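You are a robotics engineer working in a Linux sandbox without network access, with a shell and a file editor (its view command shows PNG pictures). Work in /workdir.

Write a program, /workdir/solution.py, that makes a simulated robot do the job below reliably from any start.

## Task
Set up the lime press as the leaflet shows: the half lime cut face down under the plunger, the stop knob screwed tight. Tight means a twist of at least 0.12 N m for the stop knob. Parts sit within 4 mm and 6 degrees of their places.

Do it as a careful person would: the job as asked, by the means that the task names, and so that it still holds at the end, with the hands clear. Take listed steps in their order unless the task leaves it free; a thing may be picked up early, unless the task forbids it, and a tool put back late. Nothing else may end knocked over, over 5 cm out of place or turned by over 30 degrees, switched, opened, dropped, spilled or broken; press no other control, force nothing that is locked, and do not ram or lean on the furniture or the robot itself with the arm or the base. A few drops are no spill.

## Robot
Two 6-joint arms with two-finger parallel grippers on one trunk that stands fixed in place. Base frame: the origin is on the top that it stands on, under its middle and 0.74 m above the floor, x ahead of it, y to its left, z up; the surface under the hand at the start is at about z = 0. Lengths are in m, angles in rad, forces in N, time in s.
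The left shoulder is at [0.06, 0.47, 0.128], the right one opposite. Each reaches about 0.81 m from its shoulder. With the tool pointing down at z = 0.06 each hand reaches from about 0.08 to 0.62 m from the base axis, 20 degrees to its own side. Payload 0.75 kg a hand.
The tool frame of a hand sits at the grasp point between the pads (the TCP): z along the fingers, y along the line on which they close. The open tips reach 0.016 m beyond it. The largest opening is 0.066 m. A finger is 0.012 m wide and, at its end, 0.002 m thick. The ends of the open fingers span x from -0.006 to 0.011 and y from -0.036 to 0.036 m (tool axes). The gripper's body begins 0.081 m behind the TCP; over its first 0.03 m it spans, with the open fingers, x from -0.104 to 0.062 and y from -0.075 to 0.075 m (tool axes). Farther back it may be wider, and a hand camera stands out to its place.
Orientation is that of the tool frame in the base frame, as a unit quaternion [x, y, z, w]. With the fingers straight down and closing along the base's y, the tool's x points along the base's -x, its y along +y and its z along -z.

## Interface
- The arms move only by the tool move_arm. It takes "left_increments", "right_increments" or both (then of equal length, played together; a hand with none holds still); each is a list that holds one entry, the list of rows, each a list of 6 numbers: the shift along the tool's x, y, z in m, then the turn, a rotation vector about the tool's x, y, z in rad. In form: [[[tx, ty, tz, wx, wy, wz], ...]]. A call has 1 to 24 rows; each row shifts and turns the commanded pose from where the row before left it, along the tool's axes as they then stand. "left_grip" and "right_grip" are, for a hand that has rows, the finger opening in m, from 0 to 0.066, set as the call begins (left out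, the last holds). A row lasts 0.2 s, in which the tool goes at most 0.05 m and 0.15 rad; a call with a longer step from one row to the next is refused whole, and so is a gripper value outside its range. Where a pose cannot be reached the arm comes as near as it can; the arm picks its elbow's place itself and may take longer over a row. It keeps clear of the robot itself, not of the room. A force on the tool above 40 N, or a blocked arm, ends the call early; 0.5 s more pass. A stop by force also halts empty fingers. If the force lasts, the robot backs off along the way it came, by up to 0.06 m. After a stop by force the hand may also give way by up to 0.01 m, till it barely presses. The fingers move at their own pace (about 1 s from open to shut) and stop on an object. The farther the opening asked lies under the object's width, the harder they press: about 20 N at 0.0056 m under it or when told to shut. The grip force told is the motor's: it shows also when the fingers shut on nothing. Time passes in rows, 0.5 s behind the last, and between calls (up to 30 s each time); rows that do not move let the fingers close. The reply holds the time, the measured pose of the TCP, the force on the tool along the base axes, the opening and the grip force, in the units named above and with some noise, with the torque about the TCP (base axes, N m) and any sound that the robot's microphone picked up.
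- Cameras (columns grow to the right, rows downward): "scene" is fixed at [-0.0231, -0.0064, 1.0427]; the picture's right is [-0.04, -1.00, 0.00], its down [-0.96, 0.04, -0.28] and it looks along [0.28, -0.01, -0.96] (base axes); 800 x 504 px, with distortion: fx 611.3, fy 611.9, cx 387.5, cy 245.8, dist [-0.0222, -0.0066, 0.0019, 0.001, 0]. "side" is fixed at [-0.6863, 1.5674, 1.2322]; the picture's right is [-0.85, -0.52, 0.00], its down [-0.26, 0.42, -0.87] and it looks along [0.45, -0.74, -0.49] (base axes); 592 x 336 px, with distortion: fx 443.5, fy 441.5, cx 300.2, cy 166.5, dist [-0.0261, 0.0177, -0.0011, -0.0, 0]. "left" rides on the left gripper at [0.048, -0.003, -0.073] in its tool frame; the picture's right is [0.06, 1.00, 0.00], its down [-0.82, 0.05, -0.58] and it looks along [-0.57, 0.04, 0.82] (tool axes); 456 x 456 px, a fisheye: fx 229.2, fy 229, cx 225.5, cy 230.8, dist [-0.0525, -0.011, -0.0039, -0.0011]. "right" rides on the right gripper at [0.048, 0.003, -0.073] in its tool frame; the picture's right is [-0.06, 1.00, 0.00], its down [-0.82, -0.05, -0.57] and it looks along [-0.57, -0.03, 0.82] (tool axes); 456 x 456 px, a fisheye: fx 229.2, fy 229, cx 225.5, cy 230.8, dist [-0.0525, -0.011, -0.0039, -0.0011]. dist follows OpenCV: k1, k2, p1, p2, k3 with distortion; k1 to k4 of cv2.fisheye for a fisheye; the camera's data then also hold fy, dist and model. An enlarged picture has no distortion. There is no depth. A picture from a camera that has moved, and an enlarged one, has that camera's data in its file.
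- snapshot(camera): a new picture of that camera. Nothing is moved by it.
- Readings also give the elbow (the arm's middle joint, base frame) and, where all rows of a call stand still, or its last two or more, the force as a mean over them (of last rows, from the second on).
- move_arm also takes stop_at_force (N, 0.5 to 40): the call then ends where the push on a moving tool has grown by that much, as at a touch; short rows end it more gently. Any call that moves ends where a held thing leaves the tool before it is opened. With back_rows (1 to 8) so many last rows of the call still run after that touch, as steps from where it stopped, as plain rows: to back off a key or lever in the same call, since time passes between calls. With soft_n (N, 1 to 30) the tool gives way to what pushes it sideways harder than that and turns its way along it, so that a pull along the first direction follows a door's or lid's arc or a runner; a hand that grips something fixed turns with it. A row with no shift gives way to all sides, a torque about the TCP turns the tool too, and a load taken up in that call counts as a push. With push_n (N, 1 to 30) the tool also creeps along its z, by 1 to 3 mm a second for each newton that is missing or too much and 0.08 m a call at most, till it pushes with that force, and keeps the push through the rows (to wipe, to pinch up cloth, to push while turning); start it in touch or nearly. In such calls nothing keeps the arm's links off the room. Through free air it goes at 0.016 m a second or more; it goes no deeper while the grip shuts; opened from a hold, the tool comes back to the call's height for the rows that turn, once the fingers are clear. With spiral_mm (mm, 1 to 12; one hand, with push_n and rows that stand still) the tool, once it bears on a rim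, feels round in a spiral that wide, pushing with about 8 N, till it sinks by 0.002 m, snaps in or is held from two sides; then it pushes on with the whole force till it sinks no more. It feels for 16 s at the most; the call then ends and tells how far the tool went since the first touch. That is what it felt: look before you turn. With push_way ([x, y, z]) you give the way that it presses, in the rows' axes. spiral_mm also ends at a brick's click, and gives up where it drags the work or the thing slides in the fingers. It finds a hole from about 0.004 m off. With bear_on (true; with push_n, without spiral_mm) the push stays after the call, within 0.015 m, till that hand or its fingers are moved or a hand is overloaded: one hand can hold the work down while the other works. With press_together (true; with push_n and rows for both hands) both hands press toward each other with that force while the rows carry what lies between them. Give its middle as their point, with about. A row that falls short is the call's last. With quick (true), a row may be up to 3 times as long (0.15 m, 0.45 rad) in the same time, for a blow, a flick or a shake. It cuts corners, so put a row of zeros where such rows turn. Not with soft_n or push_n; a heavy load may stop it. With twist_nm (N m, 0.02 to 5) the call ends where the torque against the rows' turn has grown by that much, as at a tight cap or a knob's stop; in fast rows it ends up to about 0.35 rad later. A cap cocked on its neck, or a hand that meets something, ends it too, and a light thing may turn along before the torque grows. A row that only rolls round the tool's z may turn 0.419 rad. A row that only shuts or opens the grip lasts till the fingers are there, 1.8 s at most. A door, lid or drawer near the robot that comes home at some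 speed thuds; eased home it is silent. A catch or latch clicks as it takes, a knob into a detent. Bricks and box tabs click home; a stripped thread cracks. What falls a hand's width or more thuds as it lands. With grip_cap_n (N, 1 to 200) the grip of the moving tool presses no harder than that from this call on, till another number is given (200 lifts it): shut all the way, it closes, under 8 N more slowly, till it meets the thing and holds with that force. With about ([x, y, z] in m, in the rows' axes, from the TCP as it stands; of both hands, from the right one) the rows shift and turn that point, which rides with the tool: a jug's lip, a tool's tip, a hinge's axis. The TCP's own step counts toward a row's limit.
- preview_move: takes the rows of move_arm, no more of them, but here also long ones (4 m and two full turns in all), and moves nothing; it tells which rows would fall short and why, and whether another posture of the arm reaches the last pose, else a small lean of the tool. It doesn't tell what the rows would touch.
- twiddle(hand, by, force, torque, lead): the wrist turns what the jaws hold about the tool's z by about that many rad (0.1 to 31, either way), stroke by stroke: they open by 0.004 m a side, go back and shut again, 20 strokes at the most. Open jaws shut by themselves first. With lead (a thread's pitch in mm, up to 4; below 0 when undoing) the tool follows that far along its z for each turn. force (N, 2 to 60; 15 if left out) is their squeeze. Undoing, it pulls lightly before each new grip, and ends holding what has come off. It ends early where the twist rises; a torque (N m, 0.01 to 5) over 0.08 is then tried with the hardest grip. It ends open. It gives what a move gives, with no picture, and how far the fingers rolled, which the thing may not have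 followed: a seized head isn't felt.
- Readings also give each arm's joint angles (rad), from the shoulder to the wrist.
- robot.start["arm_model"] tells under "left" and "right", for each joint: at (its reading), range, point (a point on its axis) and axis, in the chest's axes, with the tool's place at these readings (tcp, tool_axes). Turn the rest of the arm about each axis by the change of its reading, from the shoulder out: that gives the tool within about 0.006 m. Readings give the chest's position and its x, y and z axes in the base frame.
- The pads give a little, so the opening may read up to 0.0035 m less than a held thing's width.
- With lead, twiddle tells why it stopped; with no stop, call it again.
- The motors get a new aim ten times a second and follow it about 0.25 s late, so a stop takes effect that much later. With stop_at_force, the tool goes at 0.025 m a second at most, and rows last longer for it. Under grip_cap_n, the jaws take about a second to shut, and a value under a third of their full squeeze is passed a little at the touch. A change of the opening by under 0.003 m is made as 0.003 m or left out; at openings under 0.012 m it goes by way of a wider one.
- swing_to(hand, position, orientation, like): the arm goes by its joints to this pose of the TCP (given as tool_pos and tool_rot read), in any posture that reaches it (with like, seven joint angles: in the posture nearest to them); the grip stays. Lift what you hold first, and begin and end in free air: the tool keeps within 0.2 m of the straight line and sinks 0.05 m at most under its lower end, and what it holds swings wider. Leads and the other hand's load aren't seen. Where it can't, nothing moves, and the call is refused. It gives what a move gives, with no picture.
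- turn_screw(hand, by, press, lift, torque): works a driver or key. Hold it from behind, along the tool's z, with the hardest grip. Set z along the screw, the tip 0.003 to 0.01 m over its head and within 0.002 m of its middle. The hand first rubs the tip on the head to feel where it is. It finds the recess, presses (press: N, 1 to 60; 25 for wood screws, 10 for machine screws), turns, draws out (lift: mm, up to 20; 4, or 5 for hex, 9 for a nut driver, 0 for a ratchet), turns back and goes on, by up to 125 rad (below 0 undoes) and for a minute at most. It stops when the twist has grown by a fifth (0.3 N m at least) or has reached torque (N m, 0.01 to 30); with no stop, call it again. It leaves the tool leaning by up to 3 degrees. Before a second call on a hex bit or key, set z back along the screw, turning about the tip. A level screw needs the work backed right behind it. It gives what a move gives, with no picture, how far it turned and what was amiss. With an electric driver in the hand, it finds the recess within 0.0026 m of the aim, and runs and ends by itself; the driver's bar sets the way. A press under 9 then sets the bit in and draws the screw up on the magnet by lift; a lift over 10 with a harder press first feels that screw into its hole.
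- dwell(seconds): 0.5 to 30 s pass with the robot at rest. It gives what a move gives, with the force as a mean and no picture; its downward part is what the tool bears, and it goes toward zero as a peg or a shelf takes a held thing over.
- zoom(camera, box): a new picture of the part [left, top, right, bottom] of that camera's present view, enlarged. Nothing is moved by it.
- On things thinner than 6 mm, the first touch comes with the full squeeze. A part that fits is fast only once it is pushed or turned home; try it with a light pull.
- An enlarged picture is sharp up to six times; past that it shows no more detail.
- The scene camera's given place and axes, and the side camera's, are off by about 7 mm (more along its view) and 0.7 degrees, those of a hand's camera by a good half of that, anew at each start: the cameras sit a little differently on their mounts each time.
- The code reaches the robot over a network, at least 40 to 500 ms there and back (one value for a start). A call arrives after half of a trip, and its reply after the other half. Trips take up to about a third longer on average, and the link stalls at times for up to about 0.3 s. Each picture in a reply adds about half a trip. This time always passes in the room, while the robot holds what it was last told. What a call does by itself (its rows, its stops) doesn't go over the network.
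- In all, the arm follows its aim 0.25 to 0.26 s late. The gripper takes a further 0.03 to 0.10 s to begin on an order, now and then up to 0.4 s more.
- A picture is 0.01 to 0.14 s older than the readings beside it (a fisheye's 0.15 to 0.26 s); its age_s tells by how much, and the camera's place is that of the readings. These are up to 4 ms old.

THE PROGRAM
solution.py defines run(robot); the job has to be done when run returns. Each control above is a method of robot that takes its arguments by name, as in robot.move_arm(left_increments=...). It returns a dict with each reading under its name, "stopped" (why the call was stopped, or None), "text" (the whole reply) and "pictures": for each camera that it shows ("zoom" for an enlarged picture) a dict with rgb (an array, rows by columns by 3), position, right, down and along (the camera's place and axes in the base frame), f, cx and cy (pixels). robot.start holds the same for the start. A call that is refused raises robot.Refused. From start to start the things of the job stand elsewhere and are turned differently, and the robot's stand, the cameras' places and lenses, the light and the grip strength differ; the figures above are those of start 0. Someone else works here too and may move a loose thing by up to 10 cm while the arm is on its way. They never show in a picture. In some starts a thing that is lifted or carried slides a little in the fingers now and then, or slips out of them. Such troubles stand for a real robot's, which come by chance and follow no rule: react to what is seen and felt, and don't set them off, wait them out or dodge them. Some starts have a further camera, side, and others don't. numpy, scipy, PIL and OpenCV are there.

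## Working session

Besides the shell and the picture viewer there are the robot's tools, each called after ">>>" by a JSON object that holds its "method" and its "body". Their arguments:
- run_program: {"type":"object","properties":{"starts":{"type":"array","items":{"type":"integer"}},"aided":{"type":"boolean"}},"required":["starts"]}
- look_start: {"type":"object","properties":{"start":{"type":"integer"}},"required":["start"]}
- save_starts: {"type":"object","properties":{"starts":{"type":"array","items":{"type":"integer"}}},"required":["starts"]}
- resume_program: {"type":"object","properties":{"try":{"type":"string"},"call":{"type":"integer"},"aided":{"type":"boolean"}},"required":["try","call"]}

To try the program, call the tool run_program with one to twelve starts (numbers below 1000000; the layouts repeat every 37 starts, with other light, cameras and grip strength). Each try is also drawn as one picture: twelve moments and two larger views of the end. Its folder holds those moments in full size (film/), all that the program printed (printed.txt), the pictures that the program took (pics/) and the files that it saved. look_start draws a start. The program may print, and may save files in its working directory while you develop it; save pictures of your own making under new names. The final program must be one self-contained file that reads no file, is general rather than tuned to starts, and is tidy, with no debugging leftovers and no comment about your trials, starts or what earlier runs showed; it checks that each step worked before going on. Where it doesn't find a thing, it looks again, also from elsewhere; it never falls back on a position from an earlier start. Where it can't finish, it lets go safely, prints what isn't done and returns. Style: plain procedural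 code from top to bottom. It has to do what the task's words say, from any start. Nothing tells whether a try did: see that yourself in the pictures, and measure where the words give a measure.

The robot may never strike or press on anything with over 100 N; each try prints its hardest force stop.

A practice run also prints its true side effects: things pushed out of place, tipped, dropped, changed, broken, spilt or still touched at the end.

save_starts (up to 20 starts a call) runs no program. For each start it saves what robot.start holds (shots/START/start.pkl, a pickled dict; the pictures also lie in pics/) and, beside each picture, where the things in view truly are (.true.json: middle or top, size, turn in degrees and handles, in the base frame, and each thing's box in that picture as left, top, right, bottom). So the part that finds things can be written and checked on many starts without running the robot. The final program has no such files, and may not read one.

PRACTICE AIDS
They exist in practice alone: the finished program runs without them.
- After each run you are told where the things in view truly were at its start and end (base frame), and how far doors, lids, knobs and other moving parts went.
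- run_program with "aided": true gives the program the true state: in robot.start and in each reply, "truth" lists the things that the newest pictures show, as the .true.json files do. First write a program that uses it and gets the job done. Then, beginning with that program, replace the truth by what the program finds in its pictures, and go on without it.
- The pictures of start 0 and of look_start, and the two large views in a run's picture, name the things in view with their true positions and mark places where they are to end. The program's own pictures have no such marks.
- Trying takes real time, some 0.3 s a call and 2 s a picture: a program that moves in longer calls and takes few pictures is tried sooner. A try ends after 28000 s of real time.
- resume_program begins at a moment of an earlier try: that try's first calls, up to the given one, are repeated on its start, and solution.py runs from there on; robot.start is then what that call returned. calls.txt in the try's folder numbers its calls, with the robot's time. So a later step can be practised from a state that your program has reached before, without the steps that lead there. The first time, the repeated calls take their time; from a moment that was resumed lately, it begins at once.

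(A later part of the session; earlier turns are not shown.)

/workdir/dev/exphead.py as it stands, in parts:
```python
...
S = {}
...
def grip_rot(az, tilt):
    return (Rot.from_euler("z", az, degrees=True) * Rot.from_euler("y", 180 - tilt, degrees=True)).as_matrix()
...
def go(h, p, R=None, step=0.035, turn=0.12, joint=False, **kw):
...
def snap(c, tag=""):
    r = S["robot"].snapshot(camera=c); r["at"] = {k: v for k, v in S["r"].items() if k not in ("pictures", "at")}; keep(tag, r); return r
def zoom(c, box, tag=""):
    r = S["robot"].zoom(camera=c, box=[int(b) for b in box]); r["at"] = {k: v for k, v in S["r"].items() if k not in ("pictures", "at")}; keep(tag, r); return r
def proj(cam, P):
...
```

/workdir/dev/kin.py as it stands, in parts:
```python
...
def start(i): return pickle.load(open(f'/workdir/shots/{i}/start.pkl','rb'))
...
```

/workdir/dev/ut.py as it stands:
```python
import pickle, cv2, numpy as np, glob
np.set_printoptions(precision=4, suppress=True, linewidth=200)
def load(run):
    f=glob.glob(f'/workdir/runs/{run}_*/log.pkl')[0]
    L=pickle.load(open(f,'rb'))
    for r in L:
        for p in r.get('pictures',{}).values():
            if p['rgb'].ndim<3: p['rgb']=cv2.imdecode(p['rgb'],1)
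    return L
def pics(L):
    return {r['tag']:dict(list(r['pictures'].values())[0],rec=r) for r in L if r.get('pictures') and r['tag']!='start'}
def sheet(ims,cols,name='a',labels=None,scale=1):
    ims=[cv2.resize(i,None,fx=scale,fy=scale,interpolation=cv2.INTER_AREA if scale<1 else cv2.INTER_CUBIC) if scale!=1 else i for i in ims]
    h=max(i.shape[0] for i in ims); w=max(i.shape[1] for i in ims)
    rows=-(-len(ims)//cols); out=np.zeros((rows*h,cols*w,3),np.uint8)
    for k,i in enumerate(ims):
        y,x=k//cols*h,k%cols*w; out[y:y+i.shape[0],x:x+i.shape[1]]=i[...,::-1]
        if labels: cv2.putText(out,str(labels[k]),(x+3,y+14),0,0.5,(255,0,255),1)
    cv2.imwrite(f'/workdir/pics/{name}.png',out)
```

View /workdir/pics/a.png

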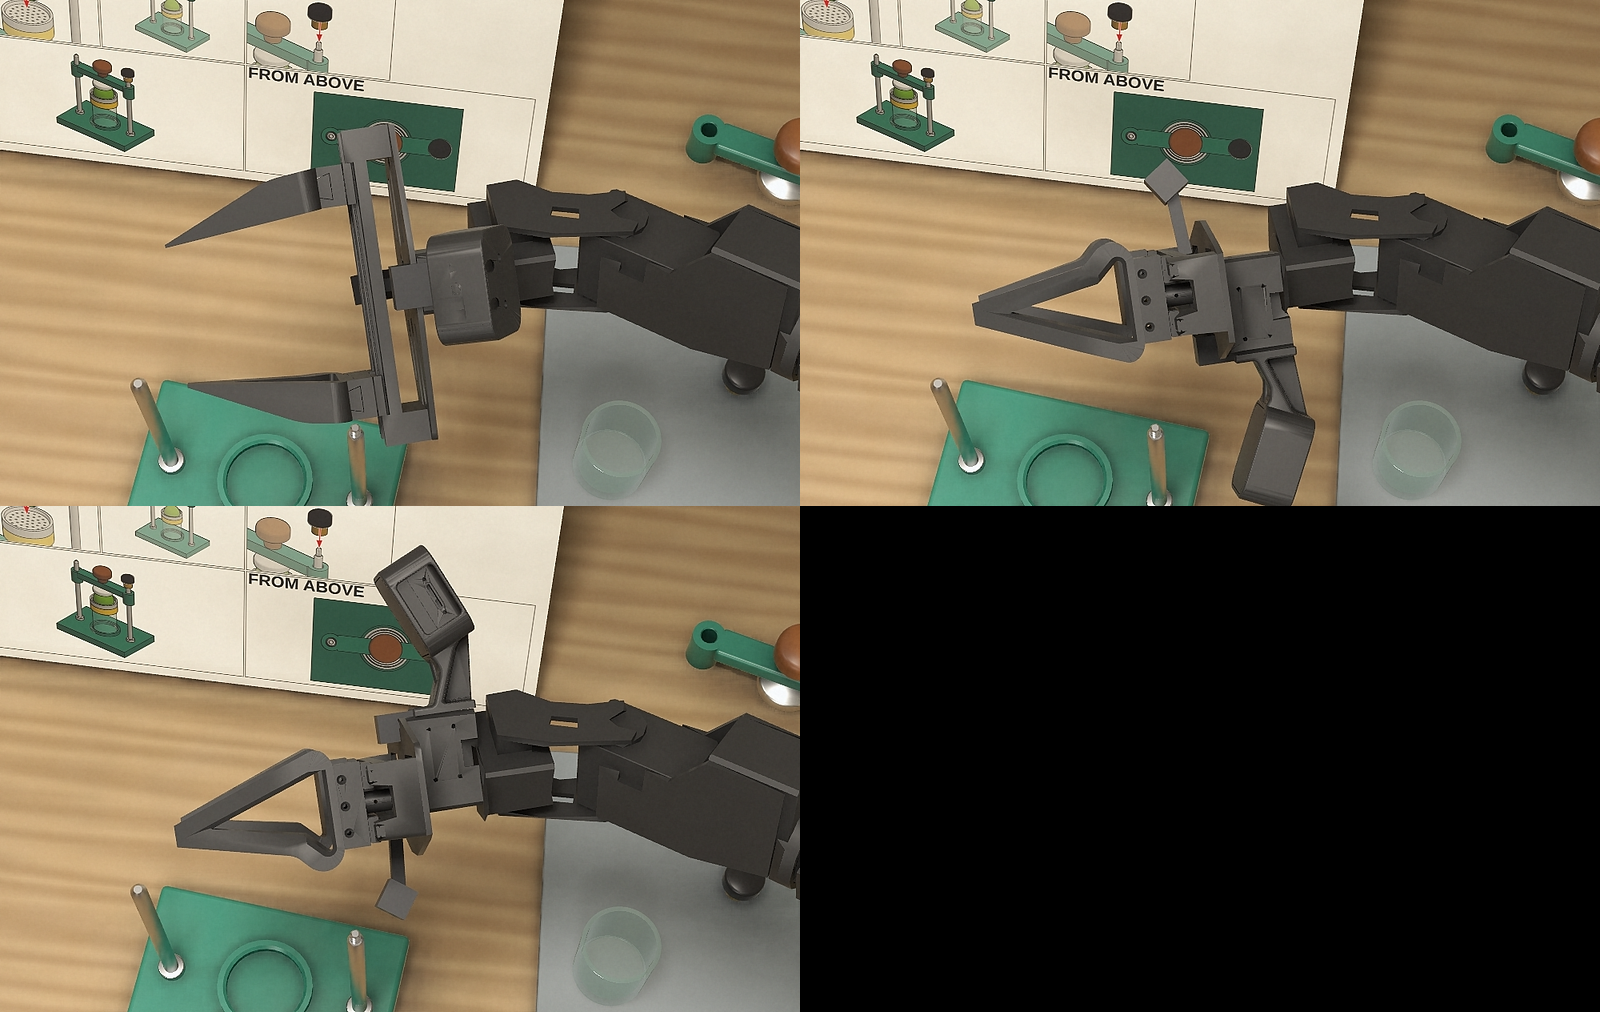

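View /workdir/pics/b.png

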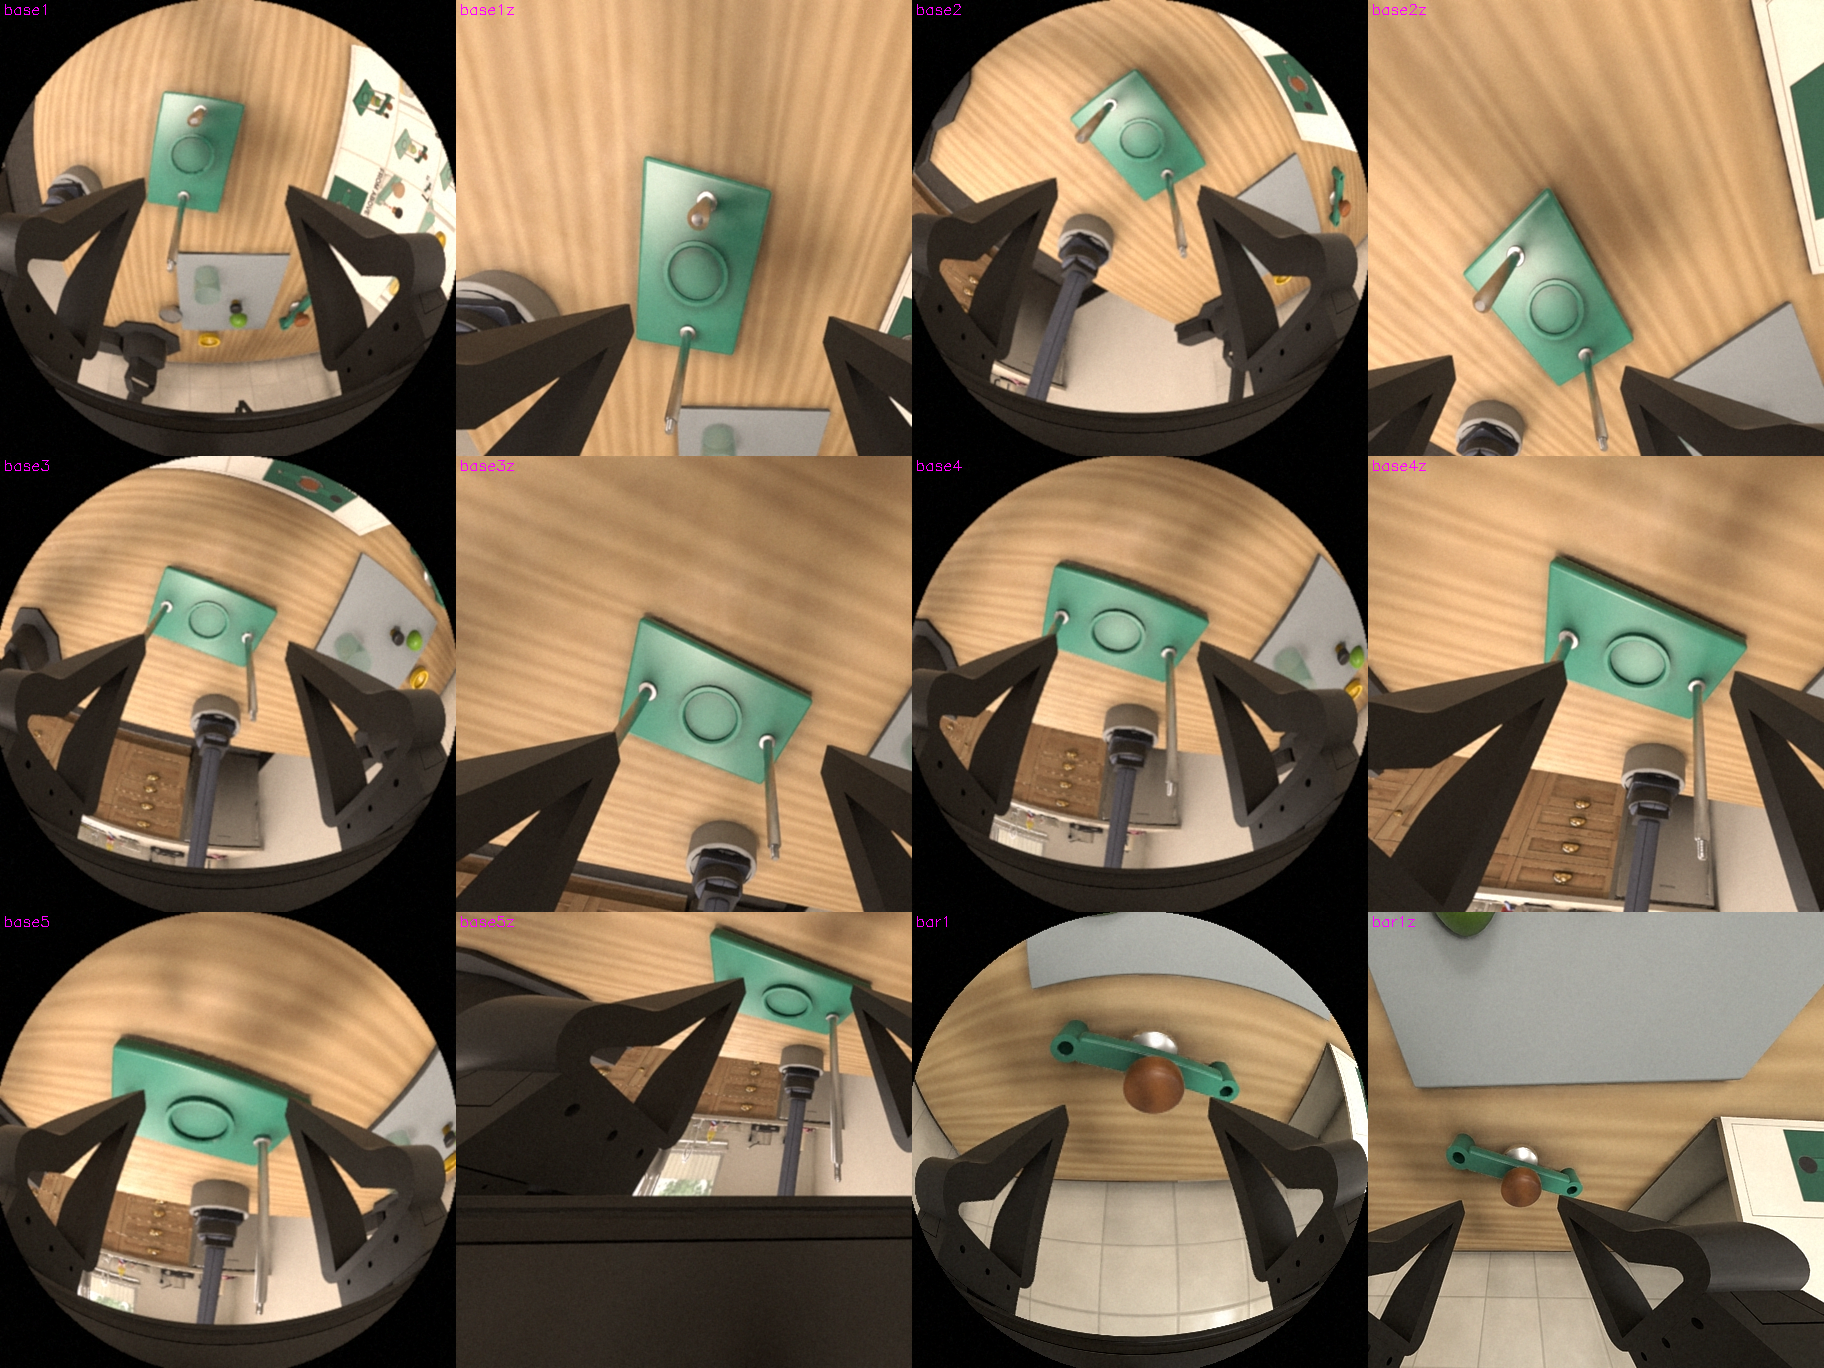

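View /workdir/pics/c.png

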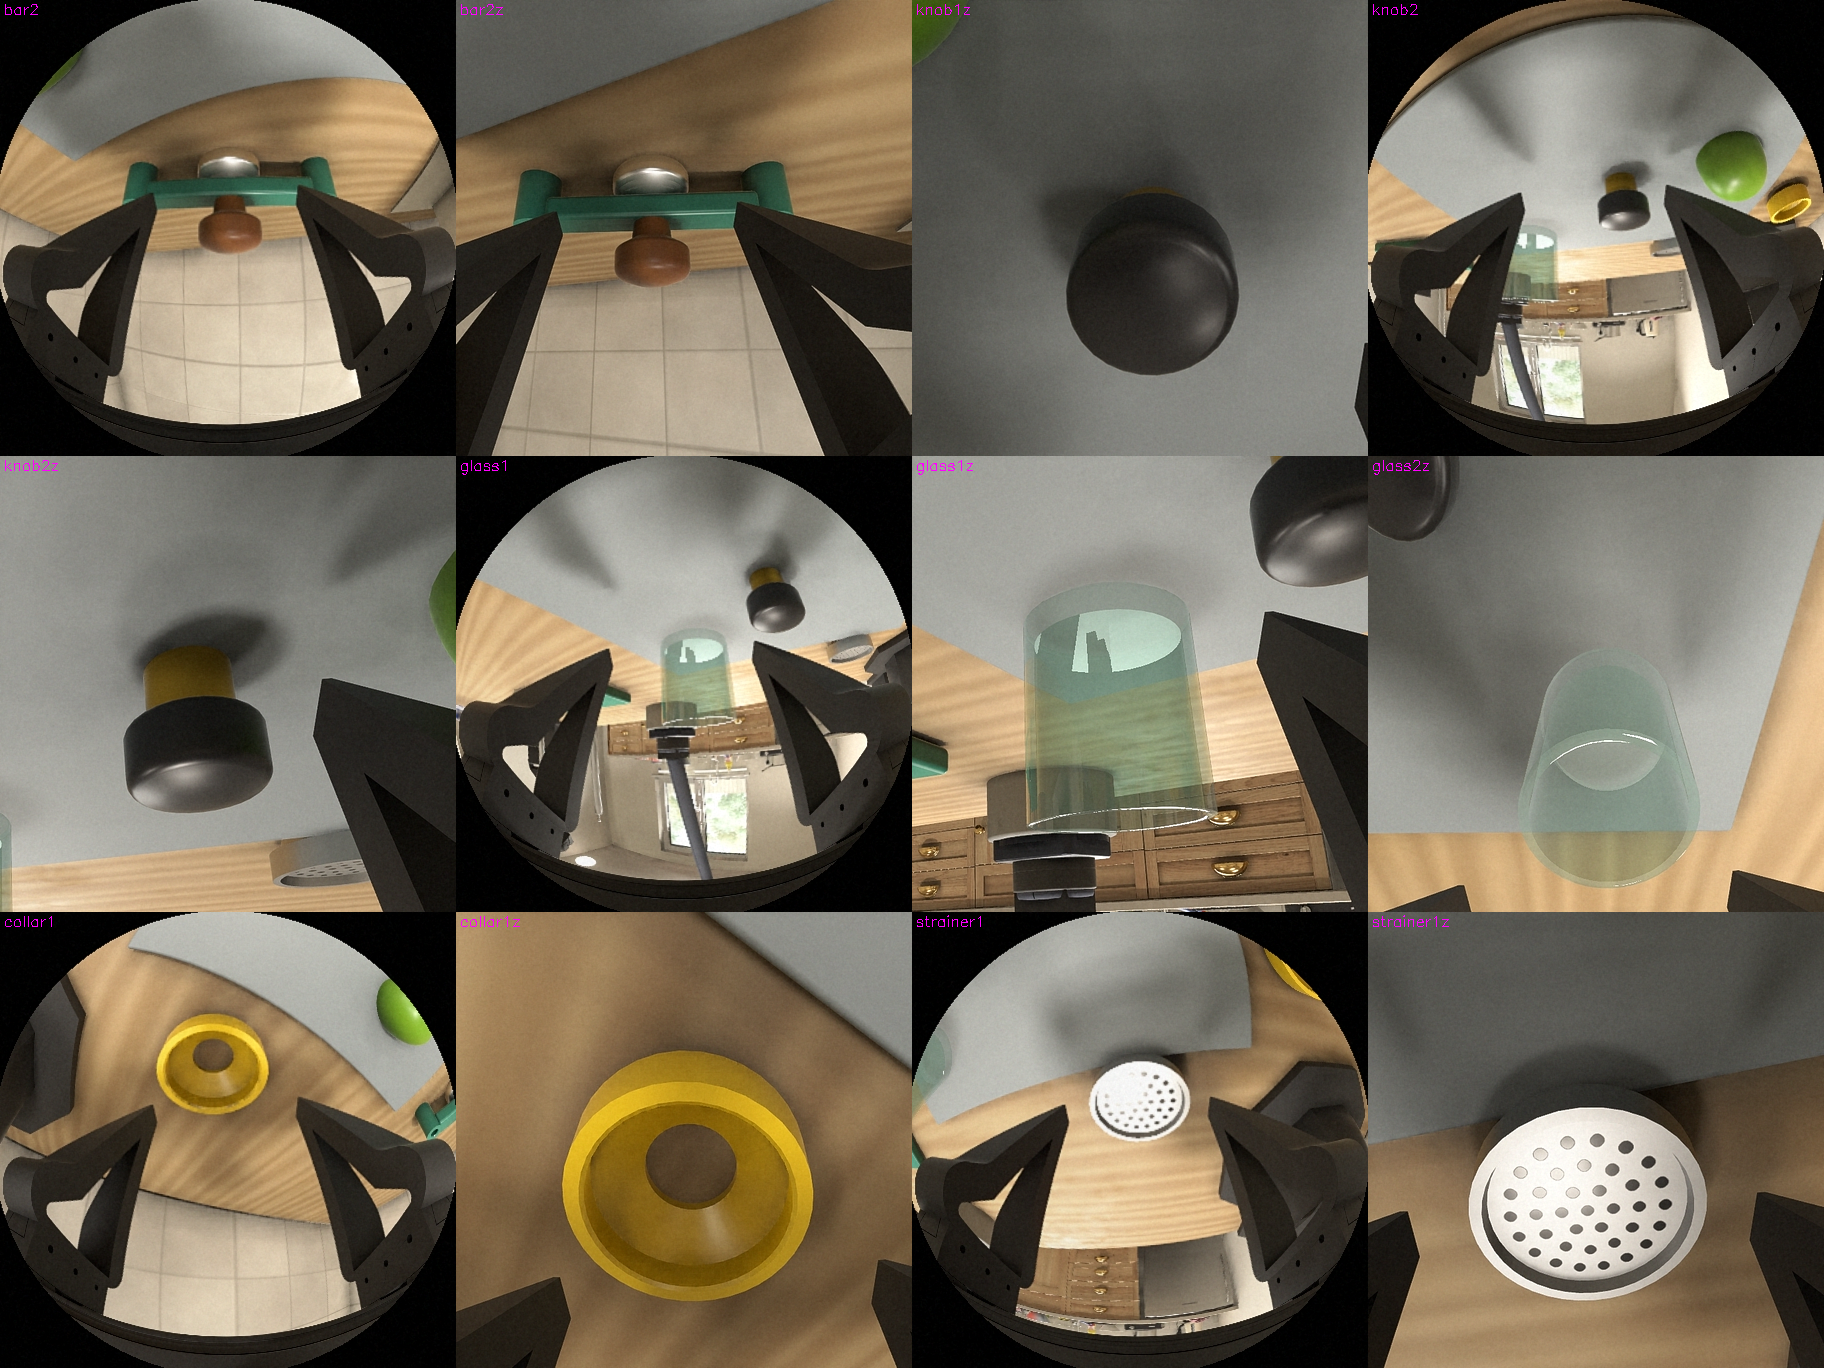

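```bash
cd /workdir/dev && cat exphead.py - > ../solution.py <<'E'
def main(robot):
    T = {t["name"].split()[-1]: t for t in robot.start["truth"]} if isinstance(robot.start["truth"], list) else robot.start["truth"]
    B = np.array([0.202, 0.063, 0.0]); u = np.array([np.cos(np.radians(-98)), np.sin(np.radians(-98)), 0])
    def hz(h, P, half, tag):
        cam = S["cam"]
        u_, v_ = np.clip(proj(cam, P), half, 456 - half)
        zoom(h, [u_ - half, v_ - half, u_ + half, v_ + half], tag)
    def at(h, p, az, tilt, tag, zs):
        go(h, p, grip_rot(az, tilt), joint=True, rest=3, tag=tag)
        S["cam"] = snap(h, tag)["pictures"][h]
        for k, (P, half) in enumerate(zs):
            hz(h, P, half, tag + "z%d" % k)
    go("left", [0.25, 0.25, 0.28], grip_rot(-60, 10), joint=True)
    go("left", [0.24, 0.06, 0.27], grip_rot(-170, 10), joint=True)
    allz = [(B + [0, 0, 0.012], 100), (B + [0, 0, 0.012], 50), (B + 0.065 * u + [0, 0, 0.16], 45), (B - 0.065 * u + [0, 0, 0.17], 45), (B + 0.065 * u + [0, 0, 0.016], 40)]
    at("left", [0.22, 0.06, 0.22], -185, 15, "b1", allz)
    at("left", [0.24, 0.058, 0.15], -185, 25, "b2", allz)
    at("left", [0.24, 0.058, 0.075], -185, 30, "b3", allz)
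    go("left", [0.24, 0.058, 0.22], grip_rot(-185, 15), joint=True)
    at("left", [0.193, 0.0, 0.21], -160, 15, "b4", allz[:4])
    at("left", [0.21, 0.125, 0.225], -140, 15, "b5", allz[:4])
    go("left", [0.30, 0.35, 0.26], grip_rot(-30, 0), joint=True)
    for k, w in enumerate((0.05, 0.03, 0.0, 0.066)):
        go("left", S["left"][0], rest=6, left_grip=w, tag="w")
        snap("left", "fl%d" % k)
        zoom("left", [128, 130, 328, 330], "flz%d" % k)
    bar = np.array([0.464, -0.291, 0.032]); v = np.array([np.cos(np.radians(72)), np.sin(np.radians(72)), 0])
    bz = [(bar, 100), (bar, 50), (bar + 0.065 * v, 45), (bar - 0.065 * v, 45)]
    at("right", [0.455, -0.29, 0.12], -18, 5, "r1", bz)
    at("right", [0.42, -0.275, 0.08], -18, 35, "r2", bz)
    at("right", [0.44, -0.33, 0.10], 40, 20, "r3", bz)
    lime = np.array([0.316, -0.321, 0.023]); knob = np.array([0.3, -0.255, 0.024]); col = np.array([0.247, -0.426, 0.011]); st = np.array([0.151, -0.308, 0.01]); gl = np.array([0.234, -0.168, 0.04])
    go("right", [0.37, -0.33, 0.14], grip_rot(100, 10), joint=True)
    at("right", [0.33, -0.32, 0.075], 170, 10, "r4", [(lime, 55), (knob, 40), (col, 45)])
    at("right", [0.385, -0.31, 0.04], 180, 35, "r5", [(lime, 55), (knob, 40), (col, 45)])
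    at("right", [0.30, -0.42, 0.07], 170, 20, "r6", [(col, 60), (st, 40)])
    go("right", [0.25, -0.35, 0.14], grip_rot(170, 10), joint=True)
    at("right", [0.20, -0.33, 0.055], 170, 30, "r7", [(st, 60), (gl, 45)])
    go("right", [0.25, -0.35, 0.2], grip_rot(60, 0), joint=True)
E
cd ..
```

```text
(no output)
```

>>> {"method": "run_program", "body": {"starts": [11], "aided": true}}

```text
start 11: the program ran to its end; ended at 75 s after 89 calls; force stops 0; side effects: none; picture: runs/009_start11/film.png
truly, at the start (base frame, m): lime press base middle [0.202, 0.063, 0.092], turned -98.0 degrees; juice glass middle [0.234, -0.168, 0.04], turned 101.0 degrees; drip collar middle [0.247, -0.426, 0.011], turned -112.0 degrees; pip strainer middle [0.151, -0.308, 0.01], turned -97.0 degrees; half lime middle [0.316, -0.321, 0.023], turned -18.0 degrees; plunger bar middle [0.464, -0.291, 0.032], turned 72.0 degrees; stop knob middle [0.3, -0.255, 0.024], turned -154.0 degrees; press board middle [0.285, -0.25, 0.005], turned -90.0 degrees; lime press leaflet middle [0.528, 0.098, 0.133], turned -93.0 degrees
truly, at the end (base frame, m): lime press base middle [0.202, 0.063, 0.092], turned -98.0 degrees; juice glass middle [0.234, -0.168, 0.04], turned 101.0 degrees; drip collar middle [0.247, -0.426, 0.011], turned -112.0 degrees; pip strainer middle [0.151, -0.308, 0.01], turned -97.0 degrees; half lime middle [0.239, -0.274, 0.023], turned -19.0 degrees; plunger bar middle [0.464, -0.291, 0.032], turned 72.0 degrees; stop knob middle [0.3, -0.255, 0.024], turned -154.0 degrees; press board middle [0.285, -0.25, 0.005], turned -90.0 degrees; lime press leaflet middle [0.528, 0.098, 0.133], turned -93.0 degrees
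] F [-6.8, 10.0, -7.5] w 0.0661 0.0 None []
b1 left t 9.2 cmd [0.22 0.06 0.22] err [ 3.5  0.8 -4.7] [ 1.  -0.5  0.1] F [2.8, -4.6, 2.6] w 0.0661 0.0 None []
b2 left t 11.7 cmd [0.24  0.058 0.15 ] err [ 2.2  1.2 -1.1] [ 0.6 -0.6 -0.1] F [0.0, 0.0, 2.6] w 0.0661 0.1 None []
b3 left t 14.1 cmd [0.24  0.058 0.075] err [ 2.5  2.1 -2.4] [ 0.6 -0.8 -0.2] F [-3.0, 3.9, 1.1] w 0.0661 0.1 None []
 left t 16.6 cmd [0.24  0.058 0.22 ] err [  1.5   0.6 -16.5] [ 2.2  0.7 -0.2] F [0.9, -0.9, -4.8] w 0.0661 0.1 None []
b4 left t 19.0 cmd [ 0.193 -0.     0.21 ] err [ 1.5  3.5 -5.2] [ 1.1 -0.7 -0.2] F [-3.8, 10.8, -3.6] w 0.0661 0.0 None []
b5 left t 22.4 cmd [0.21  0.125 0.225] err [ 0.6 -1.4 -9.6] [ 1.6  0.  -0.3] F [4.4, -8.3, 3.1] w 0.0661 0.0 None []
 left t 26.7 cmd [0.3  0.35 0.26] err [ 1.5 -2.4 -2. ] [ 0.5 -0.  -0.3] F [5.4, -2.7, 2.1] w 0.0661 0.2 None []
w left t 28.9 cmd [0.3  0.35 0.26] err [ 1.3 -2.2 -2.2] [ 0.5 -0.  -0.1] F [5.5, -3.0, 2.4] w 0.0501 0.0 None []
w left t 31.3 cmd [0.3  0.35 0.26] err [ 1.  -2.  -2.3] [ 0.5 -0.  -0.3] F [5.7, -3.0, 2.8] w 0.03 0.1 None []
w left t 33.9 cmd [0.3  0.35 0.26] err [ 0.9 -1.9 -2.6] [ 0.5 -0.  -0.3] F [4.4, -2.5, 2.9] w 0.0 24.9 None []
w left t 36.9 cmd [0.3  0.35 0.26] err [ 0.6 -1.7 -2.7] [ 0.5 -0.  -0.3] F [4.7, -1.5, 2.6] w 0.0661 0.1 None []
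r1 right t 40.3 cmd [ 0.455 -0.29   0.12 ] err [-0.1 -1.4 -0.3] [-0.4  0.5  0.2] F [-6.2, -3.3, -1.3] w 0.0661 0.1 None []
r2 right t 44.5 cmd [ 0.42  -0.275  0.08 ] err [ 1.4 -0.4 -6. ] [-0.8  0.7 -0.3] F [5.8, 5.8, -2.6] w 0.0661 0.0 None []
r3 right t 51.2 cmd [ 0.44 -0.33  0.1 ] err [-2.1 -0.9 -8.9] [-0.5  1.2  0. ] F [1.2, 0.8, -3.5] w 0.0661 0.0 None []
 right t 54.5 cmd [ 0.37 -0.33  0.14] err [-1.  -1.4 -8.1] [-0.5  1.1 -0.6] F [0.3, 1.0, -5.0] w 0.0661 0.0 None []
r4 right t 57.9 cmd [ 0.33  -0.32   0.075] err [ 2.9 -0.7  2. ] [-0.  -0.4 -0.3] F [0.7, -0.8, 2.5] w 0.0661 0.1 None []
r5 right t 61.3 cmd [ 0.385 -0.31   0.04 ] err [ 0.5 -0.8 -0.5] [-0.2 -0.3  0.2] F [-8.3, -1.9, 0.8] w 0.0661 0.1 None []
r6 right t 64.8 cmd [ 0.3  -0.42  0.07] err [ 2.6  0.6 -1.7] [ 0.   0.5 -0. ] F [7.5, 1.1, -1.9] w 0.0661 0.0 None []
 right t 67.1 cmd [ 0.25 -0.35  0.14] err [ 3.2 -0.4 -1.5] [-0.2 -0.1 -0.1] F [6.0, 3.4, -0.2] w 0.0661 0.0 None []
r7 right t 69.0 cmd [ 0.2   -0.33   0.055] err [ 3.9 -0.3  3.5] [ 0.  -0.9 -0.2] F [1.4, -0.1, 3.4] w 0.0661 0.1 None []
 right t 74.6 cmd [ 0.25 -0.35  0.2 ] err [-0.3 -1.4 -4.3] [-0.4  0.4 -0.2] F [1.1, 0.0, -4.2] w 0.0661 0.1 None []
```

```bash
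cd /workdir/dev && python3 - <<'E'
from ut import *
L=load('009'); P=pics(L)
ks='b1z0 b2z1 b3z1 b3z4 b1z2 b2z2 b4z2 b5z3 flz0 flz2 flz3 b3'.split()
sheet([P[k]['rgb'] for k in ks],4,'b',ks)
ks='r1z0 r1z2 r2z1 r2z2 r3z0 r4z0 r5z0 r5z1 r5z2 r6z0 r7z0 r7z1'.split()
sheet([P[k]['rgb'] for k in ks],4,'c',ks)
E
```

```text
(no output)
```

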